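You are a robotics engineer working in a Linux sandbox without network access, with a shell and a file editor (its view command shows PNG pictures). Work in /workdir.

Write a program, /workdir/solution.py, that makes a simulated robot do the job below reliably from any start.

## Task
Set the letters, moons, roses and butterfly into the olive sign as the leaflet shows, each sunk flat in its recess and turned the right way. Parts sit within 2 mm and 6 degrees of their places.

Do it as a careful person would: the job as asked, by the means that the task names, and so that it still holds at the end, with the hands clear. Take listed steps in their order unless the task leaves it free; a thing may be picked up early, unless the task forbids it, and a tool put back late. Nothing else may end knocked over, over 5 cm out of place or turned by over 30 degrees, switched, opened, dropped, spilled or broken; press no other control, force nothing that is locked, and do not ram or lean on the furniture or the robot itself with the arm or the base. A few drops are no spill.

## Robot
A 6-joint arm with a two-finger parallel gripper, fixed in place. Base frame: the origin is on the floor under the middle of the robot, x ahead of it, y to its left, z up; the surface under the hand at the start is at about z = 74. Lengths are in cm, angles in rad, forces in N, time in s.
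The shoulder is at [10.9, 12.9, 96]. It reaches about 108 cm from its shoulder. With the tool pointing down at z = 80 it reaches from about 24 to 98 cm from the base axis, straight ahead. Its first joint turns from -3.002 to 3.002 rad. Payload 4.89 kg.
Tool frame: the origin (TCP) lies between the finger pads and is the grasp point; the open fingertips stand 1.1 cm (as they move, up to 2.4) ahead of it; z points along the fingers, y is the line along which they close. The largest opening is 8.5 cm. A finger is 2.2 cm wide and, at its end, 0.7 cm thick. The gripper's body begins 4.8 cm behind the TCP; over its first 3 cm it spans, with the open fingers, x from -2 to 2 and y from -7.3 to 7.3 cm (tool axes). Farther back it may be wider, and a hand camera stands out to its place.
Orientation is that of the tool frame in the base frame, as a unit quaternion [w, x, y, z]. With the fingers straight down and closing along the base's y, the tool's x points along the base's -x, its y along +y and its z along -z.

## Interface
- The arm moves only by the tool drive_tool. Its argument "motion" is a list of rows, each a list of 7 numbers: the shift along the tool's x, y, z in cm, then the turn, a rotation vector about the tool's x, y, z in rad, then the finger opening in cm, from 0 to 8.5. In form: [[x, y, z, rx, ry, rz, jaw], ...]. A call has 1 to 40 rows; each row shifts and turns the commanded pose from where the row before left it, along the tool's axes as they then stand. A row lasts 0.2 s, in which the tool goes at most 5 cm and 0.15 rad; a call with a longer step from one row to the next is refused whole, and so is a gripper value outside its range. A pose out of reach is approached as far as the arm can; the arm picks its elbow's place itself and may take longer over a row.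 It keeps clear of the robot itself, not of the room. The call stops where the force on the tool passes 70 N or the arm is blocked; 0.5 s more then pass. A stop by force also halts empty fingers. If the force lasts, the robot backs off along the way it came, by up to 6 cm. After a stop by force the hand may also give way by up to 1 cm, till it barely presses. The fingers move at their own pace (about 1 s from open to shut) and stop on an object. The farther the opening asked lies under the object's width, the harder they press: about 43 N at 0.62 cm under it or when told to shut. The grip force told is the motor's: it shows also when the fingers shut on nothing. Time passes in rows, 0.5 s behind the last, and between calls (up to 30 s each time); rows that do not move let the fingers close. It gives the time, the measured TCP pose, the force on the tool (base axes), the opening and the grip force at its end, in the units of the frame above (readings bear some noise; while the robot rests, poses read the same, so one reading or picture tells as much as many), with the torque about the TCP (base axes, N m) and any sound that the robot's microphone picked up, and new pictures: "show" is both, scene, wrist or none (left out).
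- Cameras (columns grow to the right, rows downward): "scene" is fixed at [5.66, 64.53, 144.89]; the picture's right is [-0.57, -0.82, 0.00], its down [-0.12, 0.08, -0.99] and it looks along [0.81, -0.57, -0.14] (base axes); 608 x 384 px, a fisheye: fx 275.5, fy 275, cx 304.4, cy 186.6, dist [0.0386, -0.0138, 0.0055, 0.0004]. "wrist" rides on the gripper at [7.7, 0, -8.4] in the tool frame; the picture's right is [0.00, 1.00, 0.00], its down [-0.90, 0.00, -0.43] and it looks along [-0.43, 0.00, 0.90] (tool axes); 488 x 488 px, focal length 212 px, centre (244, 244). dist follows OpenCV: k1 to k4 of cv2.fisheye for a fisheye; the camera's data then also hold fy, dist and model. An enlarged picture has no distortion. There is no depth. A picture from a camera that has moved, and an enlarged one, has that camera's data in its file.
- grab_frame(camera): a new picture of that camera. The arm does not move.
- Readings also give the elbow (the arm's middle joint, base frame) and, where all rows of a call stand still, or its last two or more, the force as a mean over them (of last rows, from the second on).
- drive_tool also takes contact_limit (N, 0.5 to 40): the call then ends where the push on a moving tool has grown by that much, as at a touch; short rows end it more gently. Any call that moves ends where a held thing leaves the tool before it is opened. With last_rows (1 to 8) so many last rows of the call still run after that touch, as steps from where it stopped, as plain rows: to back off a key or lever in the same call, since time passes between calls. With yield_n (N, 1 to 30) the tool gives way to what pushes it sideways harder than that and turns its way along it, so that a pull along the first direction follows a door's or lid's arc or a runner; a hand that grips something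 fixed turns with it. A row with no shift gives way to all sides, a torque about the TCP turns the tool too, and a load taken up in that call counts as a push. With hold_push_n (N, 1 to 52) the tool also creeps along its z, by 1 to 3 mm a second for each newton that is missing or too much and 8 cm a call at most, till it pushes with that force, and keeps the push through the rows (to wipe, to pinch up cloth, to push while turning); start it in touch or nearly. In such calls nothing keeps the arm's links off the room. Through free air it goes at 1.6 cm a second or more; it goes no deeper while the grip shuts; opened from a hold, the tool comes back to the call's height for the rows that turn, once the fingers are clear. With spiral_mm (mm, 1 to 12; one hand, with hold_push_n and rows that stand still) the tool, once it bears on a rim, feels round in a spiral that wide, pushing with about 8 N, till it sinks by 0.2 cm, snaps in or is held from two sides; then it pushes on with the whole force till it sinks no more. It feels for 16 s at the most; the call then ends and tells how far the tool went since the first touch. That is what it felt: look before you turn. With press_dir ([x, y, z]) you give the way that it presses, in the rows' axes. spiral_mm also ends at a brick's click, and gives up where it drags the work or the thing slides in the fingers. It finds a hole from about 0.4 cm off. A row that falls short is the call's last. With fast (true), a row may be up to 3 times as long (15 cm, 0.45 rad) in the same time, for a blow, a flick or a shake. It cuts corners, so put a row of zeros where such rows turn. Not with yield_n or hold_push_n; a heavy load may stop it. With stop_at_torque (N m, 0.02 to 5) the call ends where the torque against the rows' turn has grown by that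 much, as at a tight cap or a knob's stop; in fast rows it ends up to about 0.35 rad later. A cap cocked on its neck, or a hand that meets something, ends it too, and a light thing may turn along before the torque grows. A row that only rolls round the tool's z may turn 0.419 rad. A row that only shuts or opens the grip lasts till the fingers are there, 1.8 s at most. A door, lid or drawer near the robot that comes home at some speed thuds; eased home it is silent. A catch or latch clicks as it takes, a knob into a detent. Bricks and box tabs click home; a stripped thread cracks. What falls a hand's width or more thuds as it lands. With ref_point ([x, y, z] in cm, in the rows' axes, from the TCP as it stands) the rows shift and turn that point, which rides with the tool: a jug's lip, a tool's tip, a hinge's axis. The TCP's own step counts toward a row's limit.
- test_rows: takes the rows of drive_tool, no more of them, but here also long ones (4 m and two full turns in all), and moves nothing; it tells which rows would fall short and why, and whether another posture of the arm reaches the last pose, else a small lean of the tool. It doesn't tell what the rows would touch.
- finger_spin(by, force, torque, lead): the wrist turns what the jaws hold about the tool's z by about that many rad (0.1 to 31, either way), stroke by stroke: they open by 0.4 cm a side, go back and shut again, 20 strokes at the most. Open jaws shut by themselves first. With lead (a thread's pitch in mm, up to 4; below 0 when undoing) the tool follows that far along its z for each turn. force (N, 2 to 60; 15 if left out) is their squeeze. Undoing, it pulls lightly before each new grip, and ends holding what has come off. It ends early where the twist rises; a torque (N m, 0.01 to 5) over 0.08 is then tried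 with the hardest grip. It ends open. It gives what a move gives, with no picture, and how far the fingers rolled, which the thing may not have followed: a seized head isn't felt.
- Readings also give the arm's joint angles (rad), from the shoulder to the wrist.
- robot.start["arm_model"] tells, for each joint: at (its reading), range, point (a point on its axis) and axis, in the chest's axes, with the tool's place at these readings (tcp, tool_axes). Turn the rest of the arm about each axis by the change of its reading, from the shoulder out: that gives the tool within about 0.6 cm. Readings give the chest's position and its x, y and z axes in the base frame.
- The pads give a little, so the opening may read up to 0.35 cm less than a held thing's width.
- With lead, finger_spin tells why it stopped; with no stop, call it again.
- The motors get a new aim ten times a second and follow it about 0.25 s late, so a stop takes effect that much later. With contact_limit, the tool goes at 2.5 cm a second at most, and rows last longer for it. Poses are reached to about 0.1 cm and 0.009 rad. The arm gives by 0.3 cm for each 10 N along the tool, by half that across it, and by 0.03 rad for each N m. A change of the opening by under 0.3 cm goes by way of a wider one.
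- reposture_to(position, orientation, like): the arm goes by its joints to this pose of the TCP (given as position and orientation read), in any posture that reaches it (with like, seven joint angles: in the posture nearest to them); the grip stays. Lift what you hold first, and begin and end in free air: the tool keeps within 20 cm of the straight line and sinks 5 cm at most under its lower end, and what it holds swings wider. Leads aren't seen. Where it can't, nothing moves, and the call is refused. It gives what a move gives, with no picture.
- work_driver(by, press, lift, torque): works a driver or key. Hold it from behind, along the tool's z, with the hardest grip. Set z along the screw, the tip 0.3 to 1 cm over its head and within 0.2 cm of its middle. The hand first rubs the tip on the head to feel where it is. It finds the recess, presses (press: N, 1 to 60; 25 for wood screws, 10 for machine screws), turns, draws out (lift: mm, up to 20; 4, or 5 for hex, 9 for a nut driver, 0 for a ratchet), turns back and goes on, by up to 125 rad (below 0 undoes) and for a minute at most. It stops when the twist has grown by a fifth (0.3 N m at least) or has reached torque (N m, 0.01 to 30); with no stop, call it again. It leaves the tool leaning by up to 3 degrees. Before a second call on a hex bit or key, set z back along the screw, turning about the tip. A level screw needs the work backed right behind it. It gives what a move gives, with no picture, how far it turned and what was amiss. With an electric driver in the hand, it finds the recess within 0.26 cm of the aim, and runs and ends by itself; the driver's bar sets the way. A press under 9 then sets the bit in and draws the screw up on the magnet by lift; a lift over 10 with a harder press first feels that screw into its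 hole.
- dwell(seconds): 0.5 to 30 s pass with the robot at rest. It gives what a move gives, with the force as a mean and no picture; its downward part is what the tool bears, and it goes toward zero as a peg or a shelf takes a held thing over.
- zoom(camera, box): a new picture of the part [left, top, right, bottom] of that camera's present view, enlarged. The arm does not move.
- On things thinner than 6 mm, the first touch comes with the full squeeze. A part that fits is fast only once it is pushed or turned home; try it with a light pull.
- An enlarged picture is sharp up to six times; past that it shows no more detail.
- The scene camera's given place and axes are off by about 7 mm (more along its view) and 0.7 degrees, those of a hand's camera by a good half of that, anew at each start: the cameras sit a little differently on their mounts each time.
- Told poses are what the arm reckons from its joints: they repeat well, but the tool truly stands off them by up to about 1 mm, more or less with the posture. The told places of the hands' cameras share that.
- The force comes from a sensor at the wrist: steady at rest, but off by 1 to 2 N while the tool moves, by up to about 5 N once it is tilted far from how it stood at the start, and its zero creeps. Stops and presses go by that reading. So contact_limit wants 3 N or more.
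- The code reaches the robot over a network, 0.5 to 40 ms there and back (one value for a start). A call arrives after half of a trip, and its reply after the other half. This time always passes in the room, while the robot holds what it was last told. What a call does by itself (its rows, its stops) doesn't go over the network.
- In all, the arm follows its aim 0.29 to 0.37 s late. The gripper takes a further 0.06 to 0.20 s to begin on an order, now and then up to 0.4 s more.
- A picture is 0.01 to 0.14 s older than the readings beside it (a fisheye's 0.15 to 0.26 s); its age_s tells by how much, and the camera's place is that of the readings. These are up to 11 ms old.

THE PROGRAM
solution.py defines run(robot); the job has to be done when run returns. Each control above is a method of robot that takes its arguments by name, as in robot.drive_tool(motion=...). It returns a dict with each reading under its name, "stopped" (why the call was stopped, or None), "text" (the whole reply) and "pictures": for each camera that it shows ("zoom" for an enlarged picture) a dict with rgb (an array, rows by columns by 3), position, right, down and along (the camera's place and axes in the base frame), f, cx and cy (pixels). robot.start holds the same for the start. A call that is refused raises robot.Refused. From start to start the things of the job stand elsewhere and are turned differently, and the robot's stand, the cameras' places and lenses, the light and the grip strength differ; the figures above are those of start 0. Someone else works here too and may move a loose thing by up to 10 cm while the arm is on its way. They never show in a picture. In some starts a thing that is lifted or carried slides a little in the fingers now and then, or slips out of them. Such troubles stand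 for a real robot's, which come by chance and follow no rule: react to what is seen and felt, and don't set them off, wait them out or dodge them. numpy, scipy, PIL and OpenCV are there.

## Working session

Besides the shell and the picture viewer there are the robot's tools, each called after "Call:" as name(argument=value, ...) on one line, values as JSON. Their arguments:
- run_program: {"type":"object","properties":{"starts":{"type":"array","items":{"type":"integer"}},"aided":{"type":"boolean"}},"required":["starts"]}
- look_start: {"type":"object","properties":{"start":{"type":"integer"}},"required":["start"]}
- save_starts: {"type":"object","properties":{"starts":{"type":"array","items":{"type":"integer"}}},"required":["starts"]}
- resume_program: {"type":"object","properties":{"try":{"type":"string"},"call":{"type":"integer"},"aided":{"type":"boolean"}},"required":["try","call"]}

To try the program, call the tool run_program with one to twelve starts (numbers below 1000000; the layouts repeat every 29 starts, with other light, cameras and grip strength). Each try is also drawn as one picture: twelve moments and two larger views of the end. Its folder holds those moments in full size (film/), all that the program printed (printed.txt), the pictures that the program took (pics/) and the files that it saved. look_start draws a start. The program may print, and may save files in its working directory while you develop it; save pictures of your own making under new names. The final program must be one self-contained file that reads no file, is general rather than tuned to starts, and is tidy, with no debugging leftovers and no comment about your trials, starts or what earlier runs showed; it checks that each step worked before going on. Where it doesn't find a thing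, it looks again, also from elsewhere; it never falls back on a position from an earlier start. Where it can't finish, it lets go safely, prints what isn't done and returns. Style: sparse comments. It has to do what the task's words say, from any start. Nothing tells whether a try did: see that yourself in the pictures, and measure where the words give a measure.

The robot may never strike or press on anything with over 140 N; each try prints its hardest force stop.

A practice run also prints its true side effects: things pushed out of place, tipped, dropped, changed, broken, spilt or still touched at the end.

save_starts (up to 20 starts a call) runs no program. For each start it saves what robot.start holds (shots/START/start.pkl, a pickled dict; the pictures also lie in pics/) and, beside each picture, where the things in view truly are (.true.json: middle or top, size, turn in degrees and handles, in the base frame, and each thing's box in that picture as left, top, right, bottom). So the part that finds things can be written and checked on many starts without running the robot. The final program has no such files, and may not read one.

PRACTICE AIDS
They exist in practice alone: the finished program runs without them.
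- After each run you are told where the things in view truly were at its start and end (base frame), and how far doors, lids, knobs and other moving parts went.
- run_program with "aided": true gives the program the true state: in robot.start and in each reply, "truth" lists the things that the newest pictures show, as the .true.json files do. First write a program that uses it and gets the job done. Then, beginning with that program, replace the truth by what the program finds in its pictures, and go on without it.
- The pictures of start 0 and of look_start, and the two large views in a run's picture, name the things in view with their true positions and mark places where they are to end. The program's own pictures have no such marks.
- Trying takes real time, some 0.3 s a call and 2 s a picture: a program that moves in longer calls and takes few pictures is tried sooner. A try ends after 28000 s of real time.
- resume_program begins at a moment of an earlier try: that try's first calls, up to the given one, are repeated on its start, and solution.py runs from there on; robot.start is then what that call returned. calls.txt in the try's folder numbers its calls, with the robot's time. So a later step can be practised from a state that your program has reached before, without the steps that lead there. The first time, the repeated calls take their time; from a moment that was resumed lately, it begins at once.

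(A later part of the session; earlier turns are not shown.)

```bash
cd /workdir; cat dev/src/e_shapes.py dev/src/f_sign.py dev/src/g_find.py
```

```text
# ---------------------------------------------------------------- the parts

HALF, RELIEF = 0.65, 0.12
OUTLINE, CREASE, MARK = range(3)
FLIP = pose(R=DOWN)


def arc(x, y, a, b, start=0, end=360, turn=0):
    t = np.linspace(start, end, 25) * DEG
    return np.c_[a * np.cos(t), b * np.sin(t)] @ rot_z(turn * DEG)[:2, :2].T + (x, y)


class Shape:
    """A bevelled prism about its middle, with a raised mark on its face."""

    def __init__(self, family, outline, bevel, strokes=(), patches=()):
        self.family, self.outline, self.round = family, outline, len(outline) > 4
        self.half = np.r_[outline.max(0), HALF]
        self.solid = prism(outline, -HALF, HALF + RELIEF)
        self.rim = along_outline(outline, 0.45, 0 if self.round else 0.2)
        skin = np.vstack([outline, along_outline(outline, 0.25 + self.round)[0]])
        self.skin = np.vstack([at_height(skin * k, z) for k, z in ((1, HALF), (1, 0), (1, -HALF), (0.5, -HALF))])
        mask = np.zeros((401, 401), np.uint8)
        for line in strokes:
            cv2.polylines(mask, [np.int32(np.round(np.array(line) * 100 + 200))], False, 1, 40)
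        for patch in patches:
            cv2.fillPoly(mask, [np.int32(np.round(patch * 100 + 200))], 1)
        self.spots = grid(*(np.linspace(-h + 0.2, h - 0.2, 17) for h in self.half[:2]))
        self.spots = self.spots[distance(self.solid[:-2], at_height(self.spots, 0)) < -0.09]
        self.pattern = sample(cv2.GaussianBlur(np.float32(mask), (0, 0), 7), self.spots * 100 + 200)
        self.edges = [np.concatenate(column) for column in zip(*self.body_edges(bevel), *self.mark_edges(mask))]

    @staticmethod
    def edge(points, tangents, left, right, length, sort):
        return (*np.broadcast_arrays(points, tangents, left, right),
                np.full(len(points), length), np.full(len(points), sort))

    def body_edges(self, bevel):
        p, n = (at_height(a, 0) for a in self.rim)
        faces = [-UP, n - UP, n, n + UP, UP]
        rings = [(0.1, -HALF), (0, 0.1 - HALF), (0, HALF - bevel), (bevel, HALF)]
        for (inset, z), lower, upper in zip(rings, faces, faces[1:]):
            yield self.edge(p - inset * n + z * UP, np.cross(UP, n), upper, lower, 0.42, OUTLINE)
        for z in (UP, -UP):
            yield self.edge(p - 0.04 * n + (HALF - 0.04) * z, np.cross(UP, n), z, n, 0.42, CREASE)
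        sides = self.solid[:-2, :3]
        for z in (-0.3, 0, 0.3):
            for sort in (OUTLINE,) if self.round else (OUTLINE, CREASE):
                yield self.edge(at_height(self.outline, z), UP, np.roll(sides, 1, 0), sides, 0.35, sort)

    def mark_edges(self, mask):
        slope = np.dstack(np.gradient(cv2.GaussianBlur(np.float32(mask), (0, 0), 4))[::-1])
        for contour in cv2.findContours(mask, cv2.RETR_LIST, cv2.CHAIN_APPROX_NONE)[0]:
            at = contour[::24, 0]
            p, n = at_height(at / 100 - 2, HALF), at_height(-unit(sample(slope, at)), 0)
            yield self.edge(p, np.cross(UP, n), n, -UP, 0.26, MARK)
            yield self.edge(p + RELIEF * UP, np.cross(UP, n), UP, n, 0.26, MARK)

    def seen_edges(self, eye):
        """Which edges show from eye (part's frame), and the sign that puts the part to their left."""
        points, _, left, right, _, sort = self.edges
        sight = unit(eye[..., None, :] - points)
        a, b = np.sum(sight * left, -1), np.sum(sight * right, -1)
        seen = np.where(sort == CREASE, np.minimum(a, b) > 0.2, a * b < 0)
        return seen & ((sort != MARK) | (sight[..., 2] > 0.4)), np.sign(a)


STEM, TOP, BOTTOM = [(-0.65, -0.9), (-0.65, 0.9)], [(-0.65, 0.9), (0.65, 0.9)], [(-0.65, -0.9), (0.65, -0.9)]
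LETTERS = {
    "A": [[(-0.65, -0.9), (0, 0.9), (0.65, -0.9)], [(-0.45, -0.36), (0.45, -0.36)]],
    "C": [arc(0.1, 0, 0.75, 0.9, 45, 315)],
    "E": [STEM, TOP, BOTTOM, [(-0.65, 0), (0.39, 0)]],
    "F": [STEM, TOP, [(-0.65, 0), (0.39, 0)]],
    "I": [[(0, -0.9), (0, 0.9)]],
    "N": [STEM + [(0.65, -0.9), (0.65, 0.9)]],
    "O": [arc(0, 0, 0.65, 0.9)],
    "R": [STEM + list(arc(-0.1, 0.41, 0.69, 0.49, 90, -90)) + [(-0.65, -0.08)], [(-0.13, -0.08), (0.65, -0.9)]],
    "S": [[(0.55, 0.68), (0.25, 0.84), (0, 0.9), (-0.33, 0.8), (-0.57, 0.5), (-0.42, 0.2), (0, 0),
           (0.42, -0.2), (0.62, -0.52), (0.36, -0.8), (0, -0.9), (-0.35, -0.85), (-0.65, -0.7)]],
    "T": [TOP, [(0, -0.9), (0, 0.9)]],
}
LIT = arc(0, 0, 1.23, 1.23, -90, 90)
MOONS = {"crescent": np.vstack([LIT, arc(0, 0, 0.59, 1.23, 90, -90)]), "half": LIT, "full": arc(0, 0, 1.23, 1.23)}
WINGS = [arc(0.95, 0.5, 0.94, 0.61, turn=40), arc(0.77, -0.62, 0.63, 0.56, turn=-60), arc(0, -0.05, 0.25, 0.9)]
SHAPES = {"butterfly": Shape("butterfly", rectangle(-2, 2, -1.5, 1.5), 0.08, (), WINGS + [*map(mirrored, WINGS)]),
          "rose": Shape("rose", circle(1.3, 24), 0.1),
          "tile": Shape("tile", rectangle(-1.3, 1.3, -1.5, 1.5), 0.08),
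          "moon": Shape("moon", circle(1.5, 24), 0.1)}
SHAPES |= {kind: Shape("tile", SHAPES["tile"].outline, 0.08, strokes) for kind, strokes in LETTERS.items()}
SHAPES |= {kind: Shape("moon", SHAPES["moon"].outline, 0.1, (), [patch]) for kind, patch in MOONS.items()}


def row(kinds, pitch, y, turns=(0,) * 6):
    return [(kind, pose(((i - (len(kinds) - 1) / 2) * pitch, y, FLOOR + HALF), rot_z(turn * DEG)))
            for i, (kind, turn) in enumerate(zip(kinds, turns))]


PLACES = (row(["butterfly"], 0, 10.2) + row(["rose"] * 2, 10.8, 9.6) + row("FAERIE", 3.9, 5)
          + row(["crescent", "half", "full", "half", "crescent"], 4.8, 0, (0, 0, 0, 180, 180)) + row("TONICS", 3.9, -5))
UNDIRECTED, REVERSIBLE = ("full", "rose"), ("I", "N", "O")
RECESSES = [prism(SHAPES[kind].outline + place[:2, 3], -9, 9) for kind, place in PLACES]


# ---------------------------------------------------------------- the sign

def spot_sign(view):
    """Best match of the sign's pattern in a picture: its score and its pose."""
    green, yellow = view.log[..., 1] - view.log[..., 0], view.log[..., 1] - view.log[..., 2]
    light = view.log.max(2)
    warm = (light > np.median(light)) & (yellow - green > np.percentile(yellow - green, 60))
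    olive = np.minimum(green - np.median(green[warm]) - 0.13, yellow - np.median(yellow[warm]) + 0.15)
    olive = np.clip(olive * 15, -1, 1).astype(np.float32)
    olive[(olive < 0) & (light < np.median(light[warm]) - 0.9)] = 0
    cell, n = 0.4, 91
    corner = view.cast((244, 200), 0)[:2] - 60
    ground = at_height(corner + cell * grid(range(300), range(300))[:, ::-1], 0)
    pixels = view.project(ground)
    plan = (sample(olive, pixels) * view.inside(pixels)).reshape(300, 300)
    xy = at_height(cell * (grid(range(n), range(n))[:, ::-1] - n // 2), 0)
    edge = distance(prism(SIGN, -9, 9), xy)
    hollow = nearest(RECESSES, xy) < 0
    pattern = np.select([hollow, edge < 0, edge < 1.5], [-2, 1, -0.6]).reshape(n, n).astype(np.float32)
    best = (-1, None)
    for angle in range(0, 360, 3):
        turned = cv2.warpAffine(pattern, cv2.getRotationMatrix2D((n // 2, n // 2), -angle, 1), (n, n))
        _, score, _, where = cv2.minMaxLoc(cv2.matchTemplate(plan, turned, cv2.TM_CCORR))
        if score / np.abs(pattern).sum() > best[0]:
            centre = corner + cell * (np.array(where) + n // 2)
            best = score / np.abs(pattern).sum(), pose(at_height(centre, 0), rot_z(angle * DEG))
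    return best


def recess_edges(view, reach, indices, blockers=()):
    """Matches the borders of the empty recesses' floors: their points, pixels and normals."""
    points, normals = [], []
    for kind, place in (PLACES[i] for i in indices):
        p, n = SHAPES[kind].rim
        points.append(p + place[:2, 3])
        normals.append(n)
    points, normals = at_height(np.vstack(points), 0), at_height(np.vstack(normals), 0)
    sight = view.eye - points
    slope = -np.sum(sight * normals, 1) / sight[:, 2]
    # The floor is bounded by its own border, by the wall's top or by the chamfer's top.
    borders = np.array([(0.01, FLOOR), (0.035, -0.1), (0.135, 0.0)])
    out, z = borders[(borders[:, 0] + np.outer(slope, borders[:, 1] - FLOOR)).argmin(1)].T
    points = points + out[:, None] * normals + z[:, None] * UP
    keep = view.inside(view.project(points), 8) & in_sight(view, points, blockers)
    if not keep.any():
        return np.zeros((0, 3)), np.zeros((0, 2)), np.zeros((0, 2))

    def strength(pixels):
        log = sample(view.log, pixels)
        return fall(log[..., 0]) * (fall(log[..., 0] - log[..., 1], 3) > 0.03)

    pixels, across, rating = find_edges(view, points[keep], np.cross(UP, normals[keep]), reach, strength)
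    good = rating > 0.08
    return points[keep][good], pixels[good], across[good]


def calibrate(views, bench, correction, height=SIGN_HEIGHT):
    """Fits the sign's pose and the camera's place on the hand to views of the empty sign."""
    for reach in (0.9, 0.6, 0.3, 0.15, 0.1):
        for view in views:
            view.pose = inv(bench) @ view.told @ correction
        found = [recess_edges(view, reach, range(len(PLACES))) for view in views]

        def moved(x):
            return (bench @ pose(x[..., :3], rot_z(x[..., 3])),
                    correction @ pose(x[..., 4:7], rot(x[..., 7:])))

        def misfit(x):
            frame, camera = moved(x)
            return np.hstack([np.sum((v.project(p, inv(frame) @ v.told @ camera) - q) * n, -1)
                              for v, (p, q, n) in zip(views, found)])

        centre = np.r_[0, 0, height - bench[2, 3], 0, -correction[:3, 3], -rotvec(correction[:3, :3])]
        x = least_squares(misfit, [2, 2, 0.02, 0.1, 0.4, 0.4, 0.4, 0.01, 0.01, 0.01], 0.3 + 3 * reach, centre)
        matched = np.sum(np.abs(misfit(x[None])) < 1) / len(views)
        bench, correction = moved(x)
    return bench, correction, matched / sum(len(SHAPES[kind].rim[0]) for kind, _ in PLACES)


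def sign_near(view, indices, blockers):
    """Where the empty recesses in a picture put the sign, as a small correction to its pose."""
    points, pixels, normals = recess_edges(view, 0.25, indices, blockers)

    def moved(x):
        return pose(at_height(x[..., :2], 0), rot_z(x[..., 2]))

    def misfit(x):
        return np.sum((view.project(apply(moved(x), points)) - pixels) * normals, -1)

    return moved(least_squares(misfit, (0.1, 0.1, 0.1 * DEG), 1.0))


def mat_colour(views):
    """The mat's log colour beside the sign, by which all colours are judged."""
    points = at_height(grid(np.arange(-22, 22, 0.5), np.arange(-12, 17, 0.5)), MAT)
    points = points[distance(GROUND[2], points) > 2]
    log = np.vstack([sample(v.log, v.project(points))[v.inside(v.project(points), 2)] for v in views])
    unclipped = log.max(1) < max(np.log(250), np.percentile(log.max(1), 5))
    return np.median((log - log.mean(1, keepdims=True))[unclipped], 0)


# ---------------------------------------------------------------- finding parts

# Per family: the body's tint (middle and half-widths), and the way the mark's tint differs from it.
BODY = {"tile": (0.25, -0.04, 0.145, 0.11), "moon": (-0.47, 0.17, 0.38, 0.19),
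        "rose": (0.33, 0.3, 0.36, 0.21), "butterfly": (-0.15, 0.5, 0.35, 0.27)}
CONTRAST = {"tile": (-1, 0, 0), "moon": (1, 0.5, 0), "rose": (0, 0, 0), "butterfly": (0, 0.2, -0.8)}


class Part:
    """kind is the family's name while the face has not been read."""

    def __init__(self, kind, T, score=0.0, fit=0.0, sided=False, plain=True):
        self.kind, self.pose, self.score, self.fit, self.sided = kind, T, score, fit, sided
        self.shape, self.at = SHAPES[kind], T[:3, 3]
        self.family = self.shape.family
        self.views, self.failures, self.plain = [], 0, plain

    @property
    def solid(self):
        normals = self.shape.solid[:, :3] @ self.pose[:3, :3].T
        return np.c_[normals, self.shape.solid[:, 3] - normals @ self.at]


def is_plain(part):
    """Whether a part lies flat and face up where one picture tells its place."""
    return (part.plain and part.sided and tilt(part.pose) < DEG and distance(GROUND[2], part.at * (1, 1, 0) - UP) > 0.5
            and part.fit > 0.55)


def most_alike(kind, T, other):
    """Of the poses in which a part looks the same, the one nearest to other."""
    step = inv(T) @ other
    turn = np.arctan2(step[1, 0] - step[0, 1], step[0, 0] + step[1, 1])
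    turn = turn if kind in UNDIRECTED else np.pi * (kind in REVERSIBLE and abs(turn) > np.pi / 2)
    return T @ pose(R=rot_z(turn))


def likeness(tint, colour):
    """From 1 at that colour to -1 far from it."""
    return np.clip(2 - 2 * np.linalg.norm((tint[..., 1:] - colour[:2]) / colour[2:], axis=-1), -1, 1)


def morph(image, operation, cells):
    disc = cv2.getStructuringElement(cv2.MORPH_ELLIPSE, (int(cells) | 1,) * 2)
    return cv2.morphologyEx(np.float32(image), operation, disc)


def colour_maps(view, pixels, family, cell):
    """How like the family's body and how like its face each of a grid of pixels is."""
    tint = view.tint(pixels)
    body = likeness(tint, BODY[family])
    if family != "tile":
        return body, morph(body, cv2.MORPH_CLOSE, 2.7 / cell)
    # Where the picture is burnt out, a tile is known by being paler than what surrounds it.
    level = sample(view.rgb, pixels).max(-1)
    paler = morph(sample(view.log, pixels).min(-1), cv2.MORPH_TOPHAT, 4 / cell)
    pale = np.clip(np.minimum(12 * paler - 1.2, 4 - 10 * tint[..., 1]), -0.3, 1)
    body = np.select([level > 250, level > 215], [pale, np.maximum(body, pale)], body)
    body = np.where(tint[..., 0] < np.median(view.log) - 0.75, np.minimum(body, 0), body)
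    letter = np.minimum(morph(tint[..., 0], cv2.MORPH_BLACKHAT, 0.75 / cell), 0.5)
    return body, np.where(np.abs(tint[..., 1] - 0.2) < 0.2, np.maximum(body, 2.5 * letter) + letter, body)


def lowest(shape, T):
    skin = apply(T, shape.skin)
    return skin[skin[:, 2] < skin[:, 2].min() + 0.1]


def resting(shape, T, eye):
    """T slid along the line of sight till the part rests on the ground."""
    feet = lowest(shape, T)
    foot = np.r_[feet[:, :2].mean(0), feet[:, 2].min()]
    slide = onto_ground(foot, eye, 0) - foot
    if foot[2] + slide[2] > FLOOR:
        deeper = (foot - eye) * (FLOOR - foot[2]) / (foot[2] - eye[2])
        if any(distance(recess, feet + deeper).max() < 0.15 for recess in RECESSES):
            slide = deeper
    return shifted(T, slide)


def propped(shape, T, placed):
    """Whether something higher than the ground under a leaning part touches it."""
    level = lowest(shape, T)[:, 2].min()
    props = [s for s in GROUND[1:] if -s[-2, 3] > level + 0.3]
    return nearest([*props, *FURNITURE, *placed], apply(T, shape.skin)).min() < 0.35


def settled(shape, T):
    """T set exactly flat or on its edge where it is nearly so, else None."""
    up = T[2, :3]
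    if shape.round and abs(up[2]) < 0.7:
        side = unit(up * (1, 1, 0))
    else:
        side = np.sign(up) * (np.abs(up) == np.abs(up).max())
    if side @ up < np.cos(7 * DEG):
        return None
    return pose(T[:3, 3], rot(turn_onto(T[:3, :3] @ side, UP)) @ T[:3, :3])


def silhouettes(view, seed, shape, slope, reach, count):
    """The poses at one tilt whose outlines best cover the part's colour near seed."""
    cell, sight = 0.125, unit(view.eye - seed)
    across = unit(np.cross(view.pose[:3, 1], sight))
    axes = np.array([across, np.cross(sight, across)])
    half = int(np.linalg.norm(shape.half) / cell) + 2
    span = np.arange(-half - int(reach / cell), half + int(reach / cell) + 1) * cell
    pixels = view.project(seed + grid(span, span)[:, ::-1] @ axes).reshape(len(span), len(span), 2)
    body, face = colour_maps(view, pixels, shape.family, cell)
    maps = np.float32([body, face - body]) * view.inside(pixels)

    turns = np.arange(0, 360, 360 / max(1, round(36 * np.sin(slope) ** 0.7))) * DEG
    spins = [0] if shape.round else np.arange(0, 180, 90 if slope > 80 * DEG else 15 if slope else 7.5) * DEG
    turns, spins = grid(turns, spins).T
    R = rot_z(turns) @ rot((slope, 0, 0)) @ rot_z(spins - turns * (slope < 80 * DEG))
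    R[R[:, :, 2] @ sight < 0] *= (1, -1, -1)
    inner = shape.outline * (1 - 0.25 / shape.half[:2])
    corners = np.vstack([at_height(inner, HALF), at_height(shape.outline, HALF), at_height(shape.outline, -HALF)])
    height = ground_level(seed) + np.max(corners @ R[:, 2].T, 0)
    away = (view.eye[2] - height) / sight[2]
    corners = corners @ R.swapaxes(1, 2)
    flat = corners @ axes.T * (np.linalg.norm(view.eye - seed) / (away[:, None] - corners @ sight))[..., None]
    masks = np.zeros((len(R), 2, 2 * half + 1, 2 * half + 1), np.float32)
    for mask, points in zip(masks, np.int32(16 * (flat / cell + half))):
        cv2.fillConvexPoly(mask[0], cv2.convexHull(points), 1, shift=4)
        cv2.fillConvexPoly(mask[1], cv2.convexHull(points[:len(inner)]), 1, shift=4)
    windows = np.lib.stride_tricks.sliding_window_view(maps, masks.shape[1:]).reshape(-1, masks[0].size)
    scores = masks.reshape(len(R), -1) @ np.float32(windows).T * cell ** 2
    shifts = grid(span[half:-half], span[half:-half])[scores.argmax(1), ::-1]
    scores, found = scores.max(1), []
    while len(found) < count and scores.max() > 0.5:
        k = scores.argmax()
        ray = seed + shifts[k] @ axes - view.eye
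        T = pose(view.eye + ray * (height[k] - view.eye[2]) / ray[2], R[k])
        found.append((scores[k], resting(shape, T, view.eye)))
        scores[np.abs(np.sum(R * R[k], 1))[:, 2 * shape.round:].min(1) > np.cos(25 * DEG)] = 0
    return found


def part_edges(view, shape, T, reach, blockers=()):
    """Matches a part's edges: their indices, pixels, normals and how clear they are (0 to 1)."""
    seen, sign = shape.seen_edges(apply(inv(T), view.eye[None])[0])
    seen = np.flatnonzero(seen)
    points, tangents = apply(T, shape.edges[0][seen]), (shape.edges[1] * sign[:, None])[seen] @ T[:3, :3].T
    sort = shape.edges[5][seen, None]

    def strength(pixels):
        tint = view.tint(pixels)
        step = fall(tint) * view.blur
        alike = likeness(tint, BODY[shape.family])
        outline = np.linalg.norm(step * (1, 2, 3), axis=-1) * np.exp(0.5 * fall(alike, int(2.5 * view.blur)))
        mark = np.maximum(step @ CONTRAST[shape.family], 0) / 3
        return np.log1p(np.select([sort == OUTLINE, sort == MARK], [outline, mark], np.abs(step[..., 0])) / 0.04)

    pixels, normals, rating = find_edges(view, points, tangents, reach, strength)
    clear = np.expm1(rating) ** 2 / (np.expm1(rating) ** 2 + 1)
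    keep = view.inside(view.project(points), 3) & in_sight(view, points, blockers)
    return seen[keep], pixels[keep], normals[keep], clear[keep]


def edge_misfit(view, shape, T, edges):
    """Distances in cm between the matched edges and those of the part at poses T."""
    index, pixels, normals, _ = edges
    off = np.sum((view.project(apply(T, shape.edges[0][index])) - pixels) * normals, -1)
    return off / view.scale(T.reshape(-1, 4, 4)[0, :3, 3])


def align(views, shape, T, reach, spread, centre=0.0, blockers=()):
    """One round of matching edges and moving the part onto them."""
    found = [part_edges(view, shape, T, reach, blockers) for view in views]
    weights = np.hstack([e[3] * np.where(shape.edges[5][e[0]] == CREASE, 0.6, 1) for e in found])

    def misfit(x):
        moved = nudged(T, x)
        return weights * np.hstack([edge_misfit(v, shape, moved, e) for v, e in zip(views, found)])

    return nudged(T, least_squares(misfit, spread, 0.01 + reach / 6, centre, rounds=3))


def align_resting(views, shape, T, reaches, blockers):
    for reach in reaches:
        level = settled(shape, T)
        T, give = (T, 0.2) if level is None else (level, 1e-4)
        if len(views) == 1:
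            T = resting(shape, T, views[0].eye)
        drop = (resting(shape, T, T[:3, 3] + 99 * UP) - T)[2, 3]
        T = align(views, shape, T, reach, (0.5, 0.5, 0.03, give, give, 0.2), (0, 0, drop, 0, 0, 0), blockers)
    return T


def agreement(views, shape, T, blockers=()):
    """Length of the part's edges that the pictures bear out, and its share of the whole."""
    borne, whole = 0.0, 1e-6
    for view in views:
        edges = part_edges(view, shape, T, 0.15, blockers)
        length = shape.edges[4][edges[0]] * np.where(shape.edges[5][edges[0]] == CREASE, 0.5, 1)
        slack = 0.05 + 0.4 / view.scale(T[:3, 3])
        borne += np.sum(length * edges[3] * np.exp(-(edge_misfit(view, shape, T, edges) / slack) ** 2))
        whole += length.sum()
    return (borne - 0.4 * whole) / len(views), borne / whole


def read_face(views, family, T):
    """The kind and the pose that the mark on the face tells, and whether the face's side is known."""
    shape, best, blank = SHAPES[family], (0.6, None, None), (0.45, None)
    turns = pose(R=rot_z(np.arange(0, 360, 5 if shape.round else 180) * DEG))
    for view in views:
        facing = unit(view.eye - T[:3, 3]) @ T[:3, 2]
        side = T if facing > 0 else T @ FLIP
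        if abs(facing) < 0.3:
            continue
        spots = apply(side @ turns, at_height(shape.spots, HALF + RELIEF / 2))
        seen = view.tint(view.project(spots)) @ CONTRAST[family]
        seen -= seen.mean(1, keepdims=True)
        if seen.std() < 0.15:
            blank = max(blank, (abs(facing), side @ FLIP), key=lambda b: b[0])
        for kind, other in SHAPES.items():
            if other.family == family and other.pattern.any() and seen.std() > 0.04:
                match = unit(seen) @ unit(other.pattern - other.pattern.mean())
                best = max(best, (match.max(), kind, side @ turns[match.argmax()]), key=lambda b: b[0])
    if best[1]:
        return best[1], best[2], True
    if family == "rose":
        return family, T if T[2, 2] > 0 else T @ FLIP, True
    return family, T if blank[1] is None else blank[1], blank[1] is not None


def examine(views, seed, family, placed=(), reach=1.3):
    """The part of that family near seed that fits the pictures best, or None."""
    shape, best, blockers = SHAPES[family], None, FURNITURE[:2]
    for slope in np.array([0, 90, 30, 45, 18, 60, 75]) * DEG:
        for view in views[-2:]:
            for cover, T in silhouettes(view, seed, shape, slope, reach, 1 if shape.round and not slope else 2):
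                T = align_resting(views, shape, T, (0.3, 0.25, 0.2), blockers)
                kind, T, sided = read_face(views, family, T)
                T = align_resting(views, SHAPES[kind], T, (0.25, 0.15, 0.1), blockers)
                score, fit = agreement(views, SHAPES[kind], T, blockers)
                score += 0.4 * cover
                if settled(shape, T) is None:
                    score *= 0.9 if propped(shape, T, placed) else 0.6
                if (best is None or score > best.score) and nearest([*FURNITURE, *placed], T[:3, 3]) > 0.4:
                    best = Part(kind, T, score, fit, sided)
    return best if best and best.fit > (0.35 if best.shape.pattern.any() else 0.5) else None


def colour_spots(view, placed):
    """Where the picture shows a part's colour: rows of (strength, family, point), strongest first."""
    scale = view.scale(view.cast(view.size / 2, MAT))
    step = max(1, int(scale / 6))
    pixels = np.dstack(np.meshgrid(*(np.arange(0.0, n, step) for n in view.size)))
    cell, spots = step / scale, []
    for family in BODY:
        alike = np.maximum(colour_maps(view, pixels, family, cell)[1], 0)
        share = cv2.GaussianBlur(morph(alike, cv2.MORPH_OPEN, 0.25 / cell), (0, 0), 0.9 / cell)
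        peaks = (share >= morph(share, cv2.MORPH_DILATE, 2.4 / cell)) & (share > 0.1)
        for strength, pixel in zip(share[peaks], pixels[peaks]):
            point = onto_ground(view.cast(pixel, MAT), view.eye, 0.9)
            if distance(WORKTOP, point) < 0 and in_sight(view, point[None], FURNITURE)[0] and nearest(placed, point) > 0.3:
                spots.append((strength, family, point))
    return sorted(spots, key=lambda spot: -spot[0])


def parts_in(view, placed):
    """The loose parts that a picture shows whole."""
    found = []
    for _, family, point in colour_spots(view, placed):
        if all(np.linalg.norm(point - p.at) > 1.9 or p.family != family for p in found):
            part = examine([view], point, family, placed)
            if part and view.inside(view.project(apply(part.pose, part.shape.skin))).all():
                found = merged(found, part)
    return found


def merged(parts, new):
    """The parts with the new one among them, unless a better one is in its place."""
    rivals = [p for p in parts if np.linalg.norm(p.at - new.at) < 2]
    return parts if any(p.score > new.score for p in rivals) else [p for p in parts if p not in rivals] + [new]
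```

```bash
cd /workdir; cat dev/src/h_grasp.py dev/src/k_eye.py
```

```text
# ---------------------------------------------------------------- grasping

HOVER, RELEASE = 4.5, 0.7
CAMERA = np.array([7.7, 0, -8.4])


# in_part: the tool's pose in the part's frame; square: the same once the squeeze has squared the part.
Grasp = namedtuple("Grasp", "cost in_part square width opening goal direct", defaults=(None, False))


def backed(T, by):
    return shifted(T, -by * T[..., :3, 2])


def pinches(shape, leans, slides, depths=()):
    """Grasps across a part's sides: tool poses in its frame, widths, leans and the shares held."""
    turns = np.arange(0, 360, 15 if shape.round else 90) * DEG
    turn, lean, slide, depth = grid(turns, np.array(leans) * DEG, slides, depths or [0]).T
    if not depths:
        # The fingertips stay above the sign's face when the part is in its recess.
        depth = (HALF + FLOOR - 0.12 - 1.1 * np.abs(np.sin(lean)) + slide * np.sin(lean)) / np.cos(lean)
    R = rot_z(turn) @ rot(np.outer(lean, (0, 1, 0))) @ DOWN
    width = 2 * (np.full(len(R), shape.half[0]) if shape.round else np.abs(R[:, :, 1]) @ shape.half)
    tools = pose(slide[:, None] * R[:, :, 0] + (depth - fingertip(width))[:, None] * R[:, :, 2], R)
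    u, w = grid(np.linspace(-1, 1, 9) * (0.4 if shape.round else 1.3), np.linspace(-0.55, 0.55, 12)).T
    x = np.outer(np.sin(lean), w) - np.outer(np.cos(lean), u) - slide[:, None]
    z = -np.outer(np.sin(lean), u) - np.outer(np.cos(lean), w) - depth[:, None]
    on_pad = ((np.abs(x) < 1.1) & (z < 0)).reshape(-1, 9, 12)
    held = on_pad.all(1).mean(1) - 0.1 if shape.round else on_pad.mean((1, 2))
    return tools, width, lean, held


def leeway(arm, tools, width, opening, others):
    """Clearance to spare on the way to these tool poses and at them; negative where they won't do."""
    spare = np.full(len(tools), 1.0)
    for gap, back in ((width, 0), (opening, 0), (opening, 1.2), (opening, 2.6), (opening, HOVER)):
        T = backed(tools, back)
        ground, things, bulk = arm.room(T, gap, others)
        spare = np.min([spare, 8 * (ground - 0.08), things - 0.1, bulk - 0.25, arm.posture(T)[0] - 0.8], 0)
    return spare


def near(solids, point):
    return [s for s in solids if distance(s, point) < 9]


def goal_for(index, in_part):
    """The part's pose in its recess; one that has no right way round is turned to suit the hand."""
    kind, place = PLACES[index]
    if kind in UNDIRECTED:
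        return place @ pose(R=rot_z(-90 * DEG - np.arctan2(in_part[1, 0], in_part[0, 0])))
    return place


def free_spots(arm, part, others):
    """Level places with room around them, the nearest first."""
    spots = np.array([(x, y, ground_level(np.array([x, y, 0.0])))
                      for x, y in grid(np.arange(-27, 28, 3), np.arange(-30, 15, 3))])
    room = np.minimum(nearest([GROUND[2], *FURNITURE, *others], spots + UP), np.abs(distance(GROUND[1][:-2], spots)) + 1)
    spare = arm.posture(pose(spots + 3 * UP, DOWN))[0]
    cost = 0.04 * np.linalg.norm(spots - part.at, axis=1) - np.minimum(room, 6.5) - 0.3 * np.minimum(spare, 10)
    return spots[np.argsort(cost)[:3]]


def resting_place(arm, part, in_part, width, others, spots):
    """A pose to let the part go in so that it ends face up, or at least on its edge; with its cost."""
    axis = in_part[:3, 1]
    upright = [0, 15, -15, 28, -28, 40, -40] + [90, -90] * bool(tilt(part.pose) > 110 * DEG)
    spot, yaw, slope = grid(range(len(spots)), np.arange(0, 360, 30) * DEG, np.array(upright) * DEG).T
    R = rot_z(yaw) @ rot(np.outer(slope, axis))
    height = -np.min(part.shape.skin @ R[:, 2].T, 0)
    goals = pose(spots[spot.astype(int)] + np.outer(height, UP), R)
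    tools = goals @ in_part
    lean = np.pi - tilt(tools)
    turn = np.abs(arm.posture(tools)[1] - arm.posture(part.pose @ in_part)[1])
    cost = 2 * slope ** 2 + 2 * lean ** 2 + 0.1 * turn + 0.1 * spot
    order = [k for k in np.argsort(cost) if lean[k] < 57 * DEG][:60]
    if not order:
        return None
    good = leeway(arm, tools[order], width, width + 1.2, others) > 0
    return (goals[order[good.argmax()]], cost[order[good.argmax()]]) if good.any() else None


def ranked(arm, part, others, candidates, skews=((0, 0, 0),)):
    """The grasps among the candidates that the hand has reach and room for, the best first."""
    pick, skew = grid(np.flatnonzero(candidates[3] > 0.25), range(len(skews))).astype(int).T
    square, width, lean, held = (column[pick] for column in candidates)
    skew, tip = np.array(skews)[skew] * DEG, pose(np.outer(fingertip(width), UP))
    in_part = square @ tip @ pose(R=rot(skew)) @ inv(tip)
    tools = part.pose @ in_part
    slant = np.pi - tilt(tools)
    spare, yaw, _ = arm.posture(tools)
    sight = unit(apply(backed(tools, HOVER), CAMERA[None])[:, 0] - part.at)
    cost = (1.5 * np.abs(lean) + 2 * slant ** 2 + 3 * np.maximum(0.7 - held, 0) + 2 * np.maximum(0.75 - sight[:, 2], 0)
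            + 0.1 * np.abs(yaw - arm.posture(arm.tool)[1]) + 0.1 * width + np.abs(skew) @ (4, 0, 2)
            + 0.2 * np.abs(np.sum(square[:, :3, 3] * square[:, :3, 0], 1)))
    usable = (slant < 52 * DEG) & (spare > 0.8) & (nearest(GROUND, apply(tools, finger_points(3.0)[::5])).min(1) > 0)
    grasps = []
    for size in np.unique(width.round(3)):
        some = np.flatnonzero(usable & (width.round(3) == size))
        some = some[np.argsort(cost[some])[:4000]]
        for extra, penalty in ((2.6, 0), (2, 0.4)) if skew.any() else ((1.8, 0), (0.9, 0.4)):
            for first in range(0, len(some), 100):
                batch = some[first:first + 100]
                spare = leeway(arm, tools[batch], size, size + extra, others)
                grasps += [Grasp(cost[k] + penalty + (1 - s) ** 2, in_part[k], square[k], size, size + extra)
                           for k, s in zip(batch, spare) if s > 0]
                if np.sum(spare > 0.3) > 30:
                    break
    return sorted(grasps, key=lambda grasp: grasp.cost)


def plan_grasp(arm, part, index, others):
    """A grasp that takes the part straight to its recess, else one that lays it somewhere handier."""
    around = near(others, part.at)
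    if part.kind == PLACES[index][0] and tilt(part.pose) < 60 * DEG:
        for grasp in ranked(arm, part, around, pinches(part.shape, (0, 7, -7, 14, -14), (0, 0.4, -0.4)))[:40]:
            goal = goal_for(index, grasp.in_part)
            tool = (goal @ grasp.in_part)[None]
            if leeway(arm, tool, grasp.width, grasp.width + RELEASE, near(others, goal[:3, 3]))[0] > 0:
                return grasp._replace(goal=goal, direct=True)
    spots, plans = free_spots(arm, part, others), []
    candidates = pinches(part.shape, range(-180, 180, 10), (0, 0.4, -0.4, 0.8, -0.8), (-0.2, 0, 0.2, 0.45, 0.7))
    for skews in ([(0, 0, 0)], grid((0, 9, -9, 18, -18), [0], [0] if part.shape.round else (0, 12, -12, 24, -24))):
        for grasp in ranked(arm, part, around, candidates, skews)[:200]:
            found = len(plans) < 12 and resting_place(arm, part, grasp.square, grasp.width, others, spots)
            if found:
                plans.append(grasp._replace(cost=grasp.cost + found[1], goal=found[0]))
        if plans:
            return min(plans, key=lambda grasp: grasp.cost)
    return None


def pose_in_hand(view, shape, expected, trusted):
    """The held part's pose in the tool's frame, and how well it fits the picture."""
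    view = copy.copy(view)
    view.pose = inv(view.tool) @ view.pose
    spin = 0.2 if shape.round and shape.pattern.any() else 0.01

    def fitted(T, spread):
        for reach in (0.3, 0.2, 0.1, 0.1):
            back = np.r_[expected[:3, 3] - T[:3, 3], rotvec(expected[:3, :3] @ T[:3, :3].T)]
            T = align([view], shape, T, reach, spread, back)
        return (*agreement([view], shape, T), T)

    score, fit, T = fitted(expected, (0.2, 0.03, trusted, 0.003, 0.01, spin))
    starts = [(0, 0, 0)] if fit > 0.8 else grid((-0.45, 0, 0.45), (0, 0.45), (-0.25, 0, 0.25))
    slid = max((fitted(nudged(expected, np.array([x, 0, z, 0, pitch, 0])), (0.6, 0.03, 0.4, 0.003, 0.3, spin))
                for x, z, pitch in starts), key=lambda r: r[0])
    return (slid[2], slid[1]) if slid[1] > fit + 0.06 else (T, fit)


# ---------------------------------------------------------------- looking

class Trouble(Exception):
    """A step did not work; the part is looked for and tried anew."""


class Eye:
    """The hand's camera: where to hold it, and what it then shows."""

    def __init__(self, robot, arm):
        self.robot, self.arm = robot, arm
        self.correction, self.white = np.eye(4), 0.0
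        self.wide = View(robot.start["pictures"]["wrist"], arm.bench, self.correction)
        self.told_mount = inv(arm.told()) @ self.wide.told

    @property
    def mount(self):
        return self.told_mount @ self.correction

    def whole(self):
        return View(self.robot.grab_frame(camera="wrist")["pictures"]["wrist"], self.arm.bench, self.correction)

    def zoom(self, target, radius):
        """An enlarged picture of the ground within radius of target."""
        pixels = self.wide.project(target + at_height(circle(radius, 12), 0), self.arm.tool @ self.mount)
        low, high = np.clip([pixels.min(0), pixels.max(0)], 0, self.wide.size)
        side = int(np.clip((high - low).max(), self.wide.size.min() / 6 + 1, self.wide.size.min()))
        left, top = np.clip((low + high - side) / 2, 0, self.wide.size - side).astype(int).tolist()
        reply = self.robot.zoom(camera="wrist", box=[left, top, left + side, top + side])
        view = View(reply["pictures"]["zoom"], self.arm.bench, self.correction, self.white)
        view.tool = view.pose @ inv(self.mount)
        gap = self.arm.reading["finger_gap"]
        finger = grid((-1.2, 1.2), gap / 2 + np.array([-0.08, 1]), fingertip(gap) + np.array([0.1, -4]))
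        links = grid((-1.7, 1.7), gap / 2 + np.array([0.3, 4]), fingertip(gap) - np.array([3.5, 7]))
        for side in (1, -1):
            for points in (finger, links):
                view.hide(apply(view.tool, points * (1, side, 1)))
        return view

    def viewpoints(self, target, direction, away, radius, others):
        """Tool poses that show target, clear of the fingers, from about that direction; best first."""
        free = max(30 * DEG - np.arctan(radius / away), 0)
        offsets = [a for a in np.arange(-21, 22, 7) * DEG if abs(a) <= free]
        yaw, lean, across, down = grid(np.arange(0, 360, 22.5 if free > 7 * DEG else 90) * DEG,
                                       np.arange(-12, 61, 12) * DEG, offsets, offsets).T
        R = rot_z(yaw) @ rot(np.outer(lean, (0, -1, 0))) @ DOWN
        rays = unit(np.c_[np.tan(across), np.tan(down - 20 * DEG), np.ones(len(R))]) @ self.mount[:3, :3].T
        sides = -(R @ rays[..., None])[..., 0]
        T = pose(target + away * sides - R @ self.mount[:3, 3], R)
        spare, unwound, _ = self.arm.posture(T)
        cost = (3 * np.arccos(np.clip(sides @ direction, -1, 1)) + 0.5 * (np.abs(lean) + np.abs(across))
                + 0.3 * np.abs(unwound - self.arm.posture(self.arm.tool)[1]))
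        order = np.flatnonzero(spare > 1.5)
        sight = target + sides[order, None] * np.arange(1.5, away, 1.5)[:, None]
        order = order[np.argsort(cost[order] + 2 * (nearest(FURNITURE, sight).min(1) < 1.2))]
        for first in range(0, len(order), 40):
            some = T[order[first:first + 40]]
            yield from some[np.min(self.arm.room(some, 8.5, others), 0) > 2]

    def look(self, target, direction=UP, away=19.0, radius=3.6, others=()):
        for T, _ in zip(self.viewpoints(target, direction, away, radius, others), range(6)):
            stops = self.arm.route(T, 8.5, others)
            if stops and not self.arm.move(*stops, gap=8.5):
                return self.zoom(target, radius)
        return None

    def find_sign(self):
        """Finds the sign, makes it the bench frame and calibrates the camera on it."""
        arm = self.arm
        start = arm.tool
        lookout = np.array([*start[:2, 3], max(start[2, 3], 33)])
        score, sign = spot_sign(self.wide)
        bench = arm.bench @ sign
        turns = [(-25, 0), (-25, 60), (-25, -60), (-10, 120), (-10, -120), (15, 0), (15, 60), (15, -60)]
        for lean, yaw in turns:
            if score > 0.45:
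                break
            ahead = np.arctan2(*(lookout - arm.base)[1::-1])
            arm.move(pose(lookout, rot_z(ahead + yaw * DEG) @ rot((0, -lean * DEG, 0)) @ DOWN), gap=8.5)
            rating, sign = spot_sign(self.whole())
            if rating > score:
                score, bench = rating, arm.bench @ sign
        if score < 0.25:
            return False
        arm.bench = bench
        views = []
        for x, y, yaw in ((0, 1, 0), (-7, 5, 90), (7, 5, 90), (0, 1, 180))[::1 if arm.tool[0, 3] < 0 else -1]:
            goal = pose((x, y, 14), rot_z(yaw * DEG) @ DOWN)
            arm.move(*(arm.route(goal, 8.5) or [goal]), gap=8.5)
            views.append(self.zoom(np.array([0, 2.5, 0]), 13))
        arm.bench, self.correction, matched = calibrate(views, arm.bench, self.correction)
        if matched < 0.4:
            return False
        self.white = mat_colour(views)
        band = pose((0, -2.5, fingertip(0)), rot_z(180 * DEG) @ DOWN)
        arm.move(shifted(band, 4 * UP), gap=0, rest=0)
        arm.move(shifted(band, 0.8 * UP), step=1.5)
        if arm.move(shifted(band, -0.8 * UP), step=0.1, rest=0, contact_limit=4):
            height = arm.told()[2, 3] - fingertip(0)
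            arm.bench, self.correction, matched = calibrate(views, arm.bench, self.correction, height)
        arm.move(shifted(band, 6 * UP), step=3, rest=0)
        return True
```

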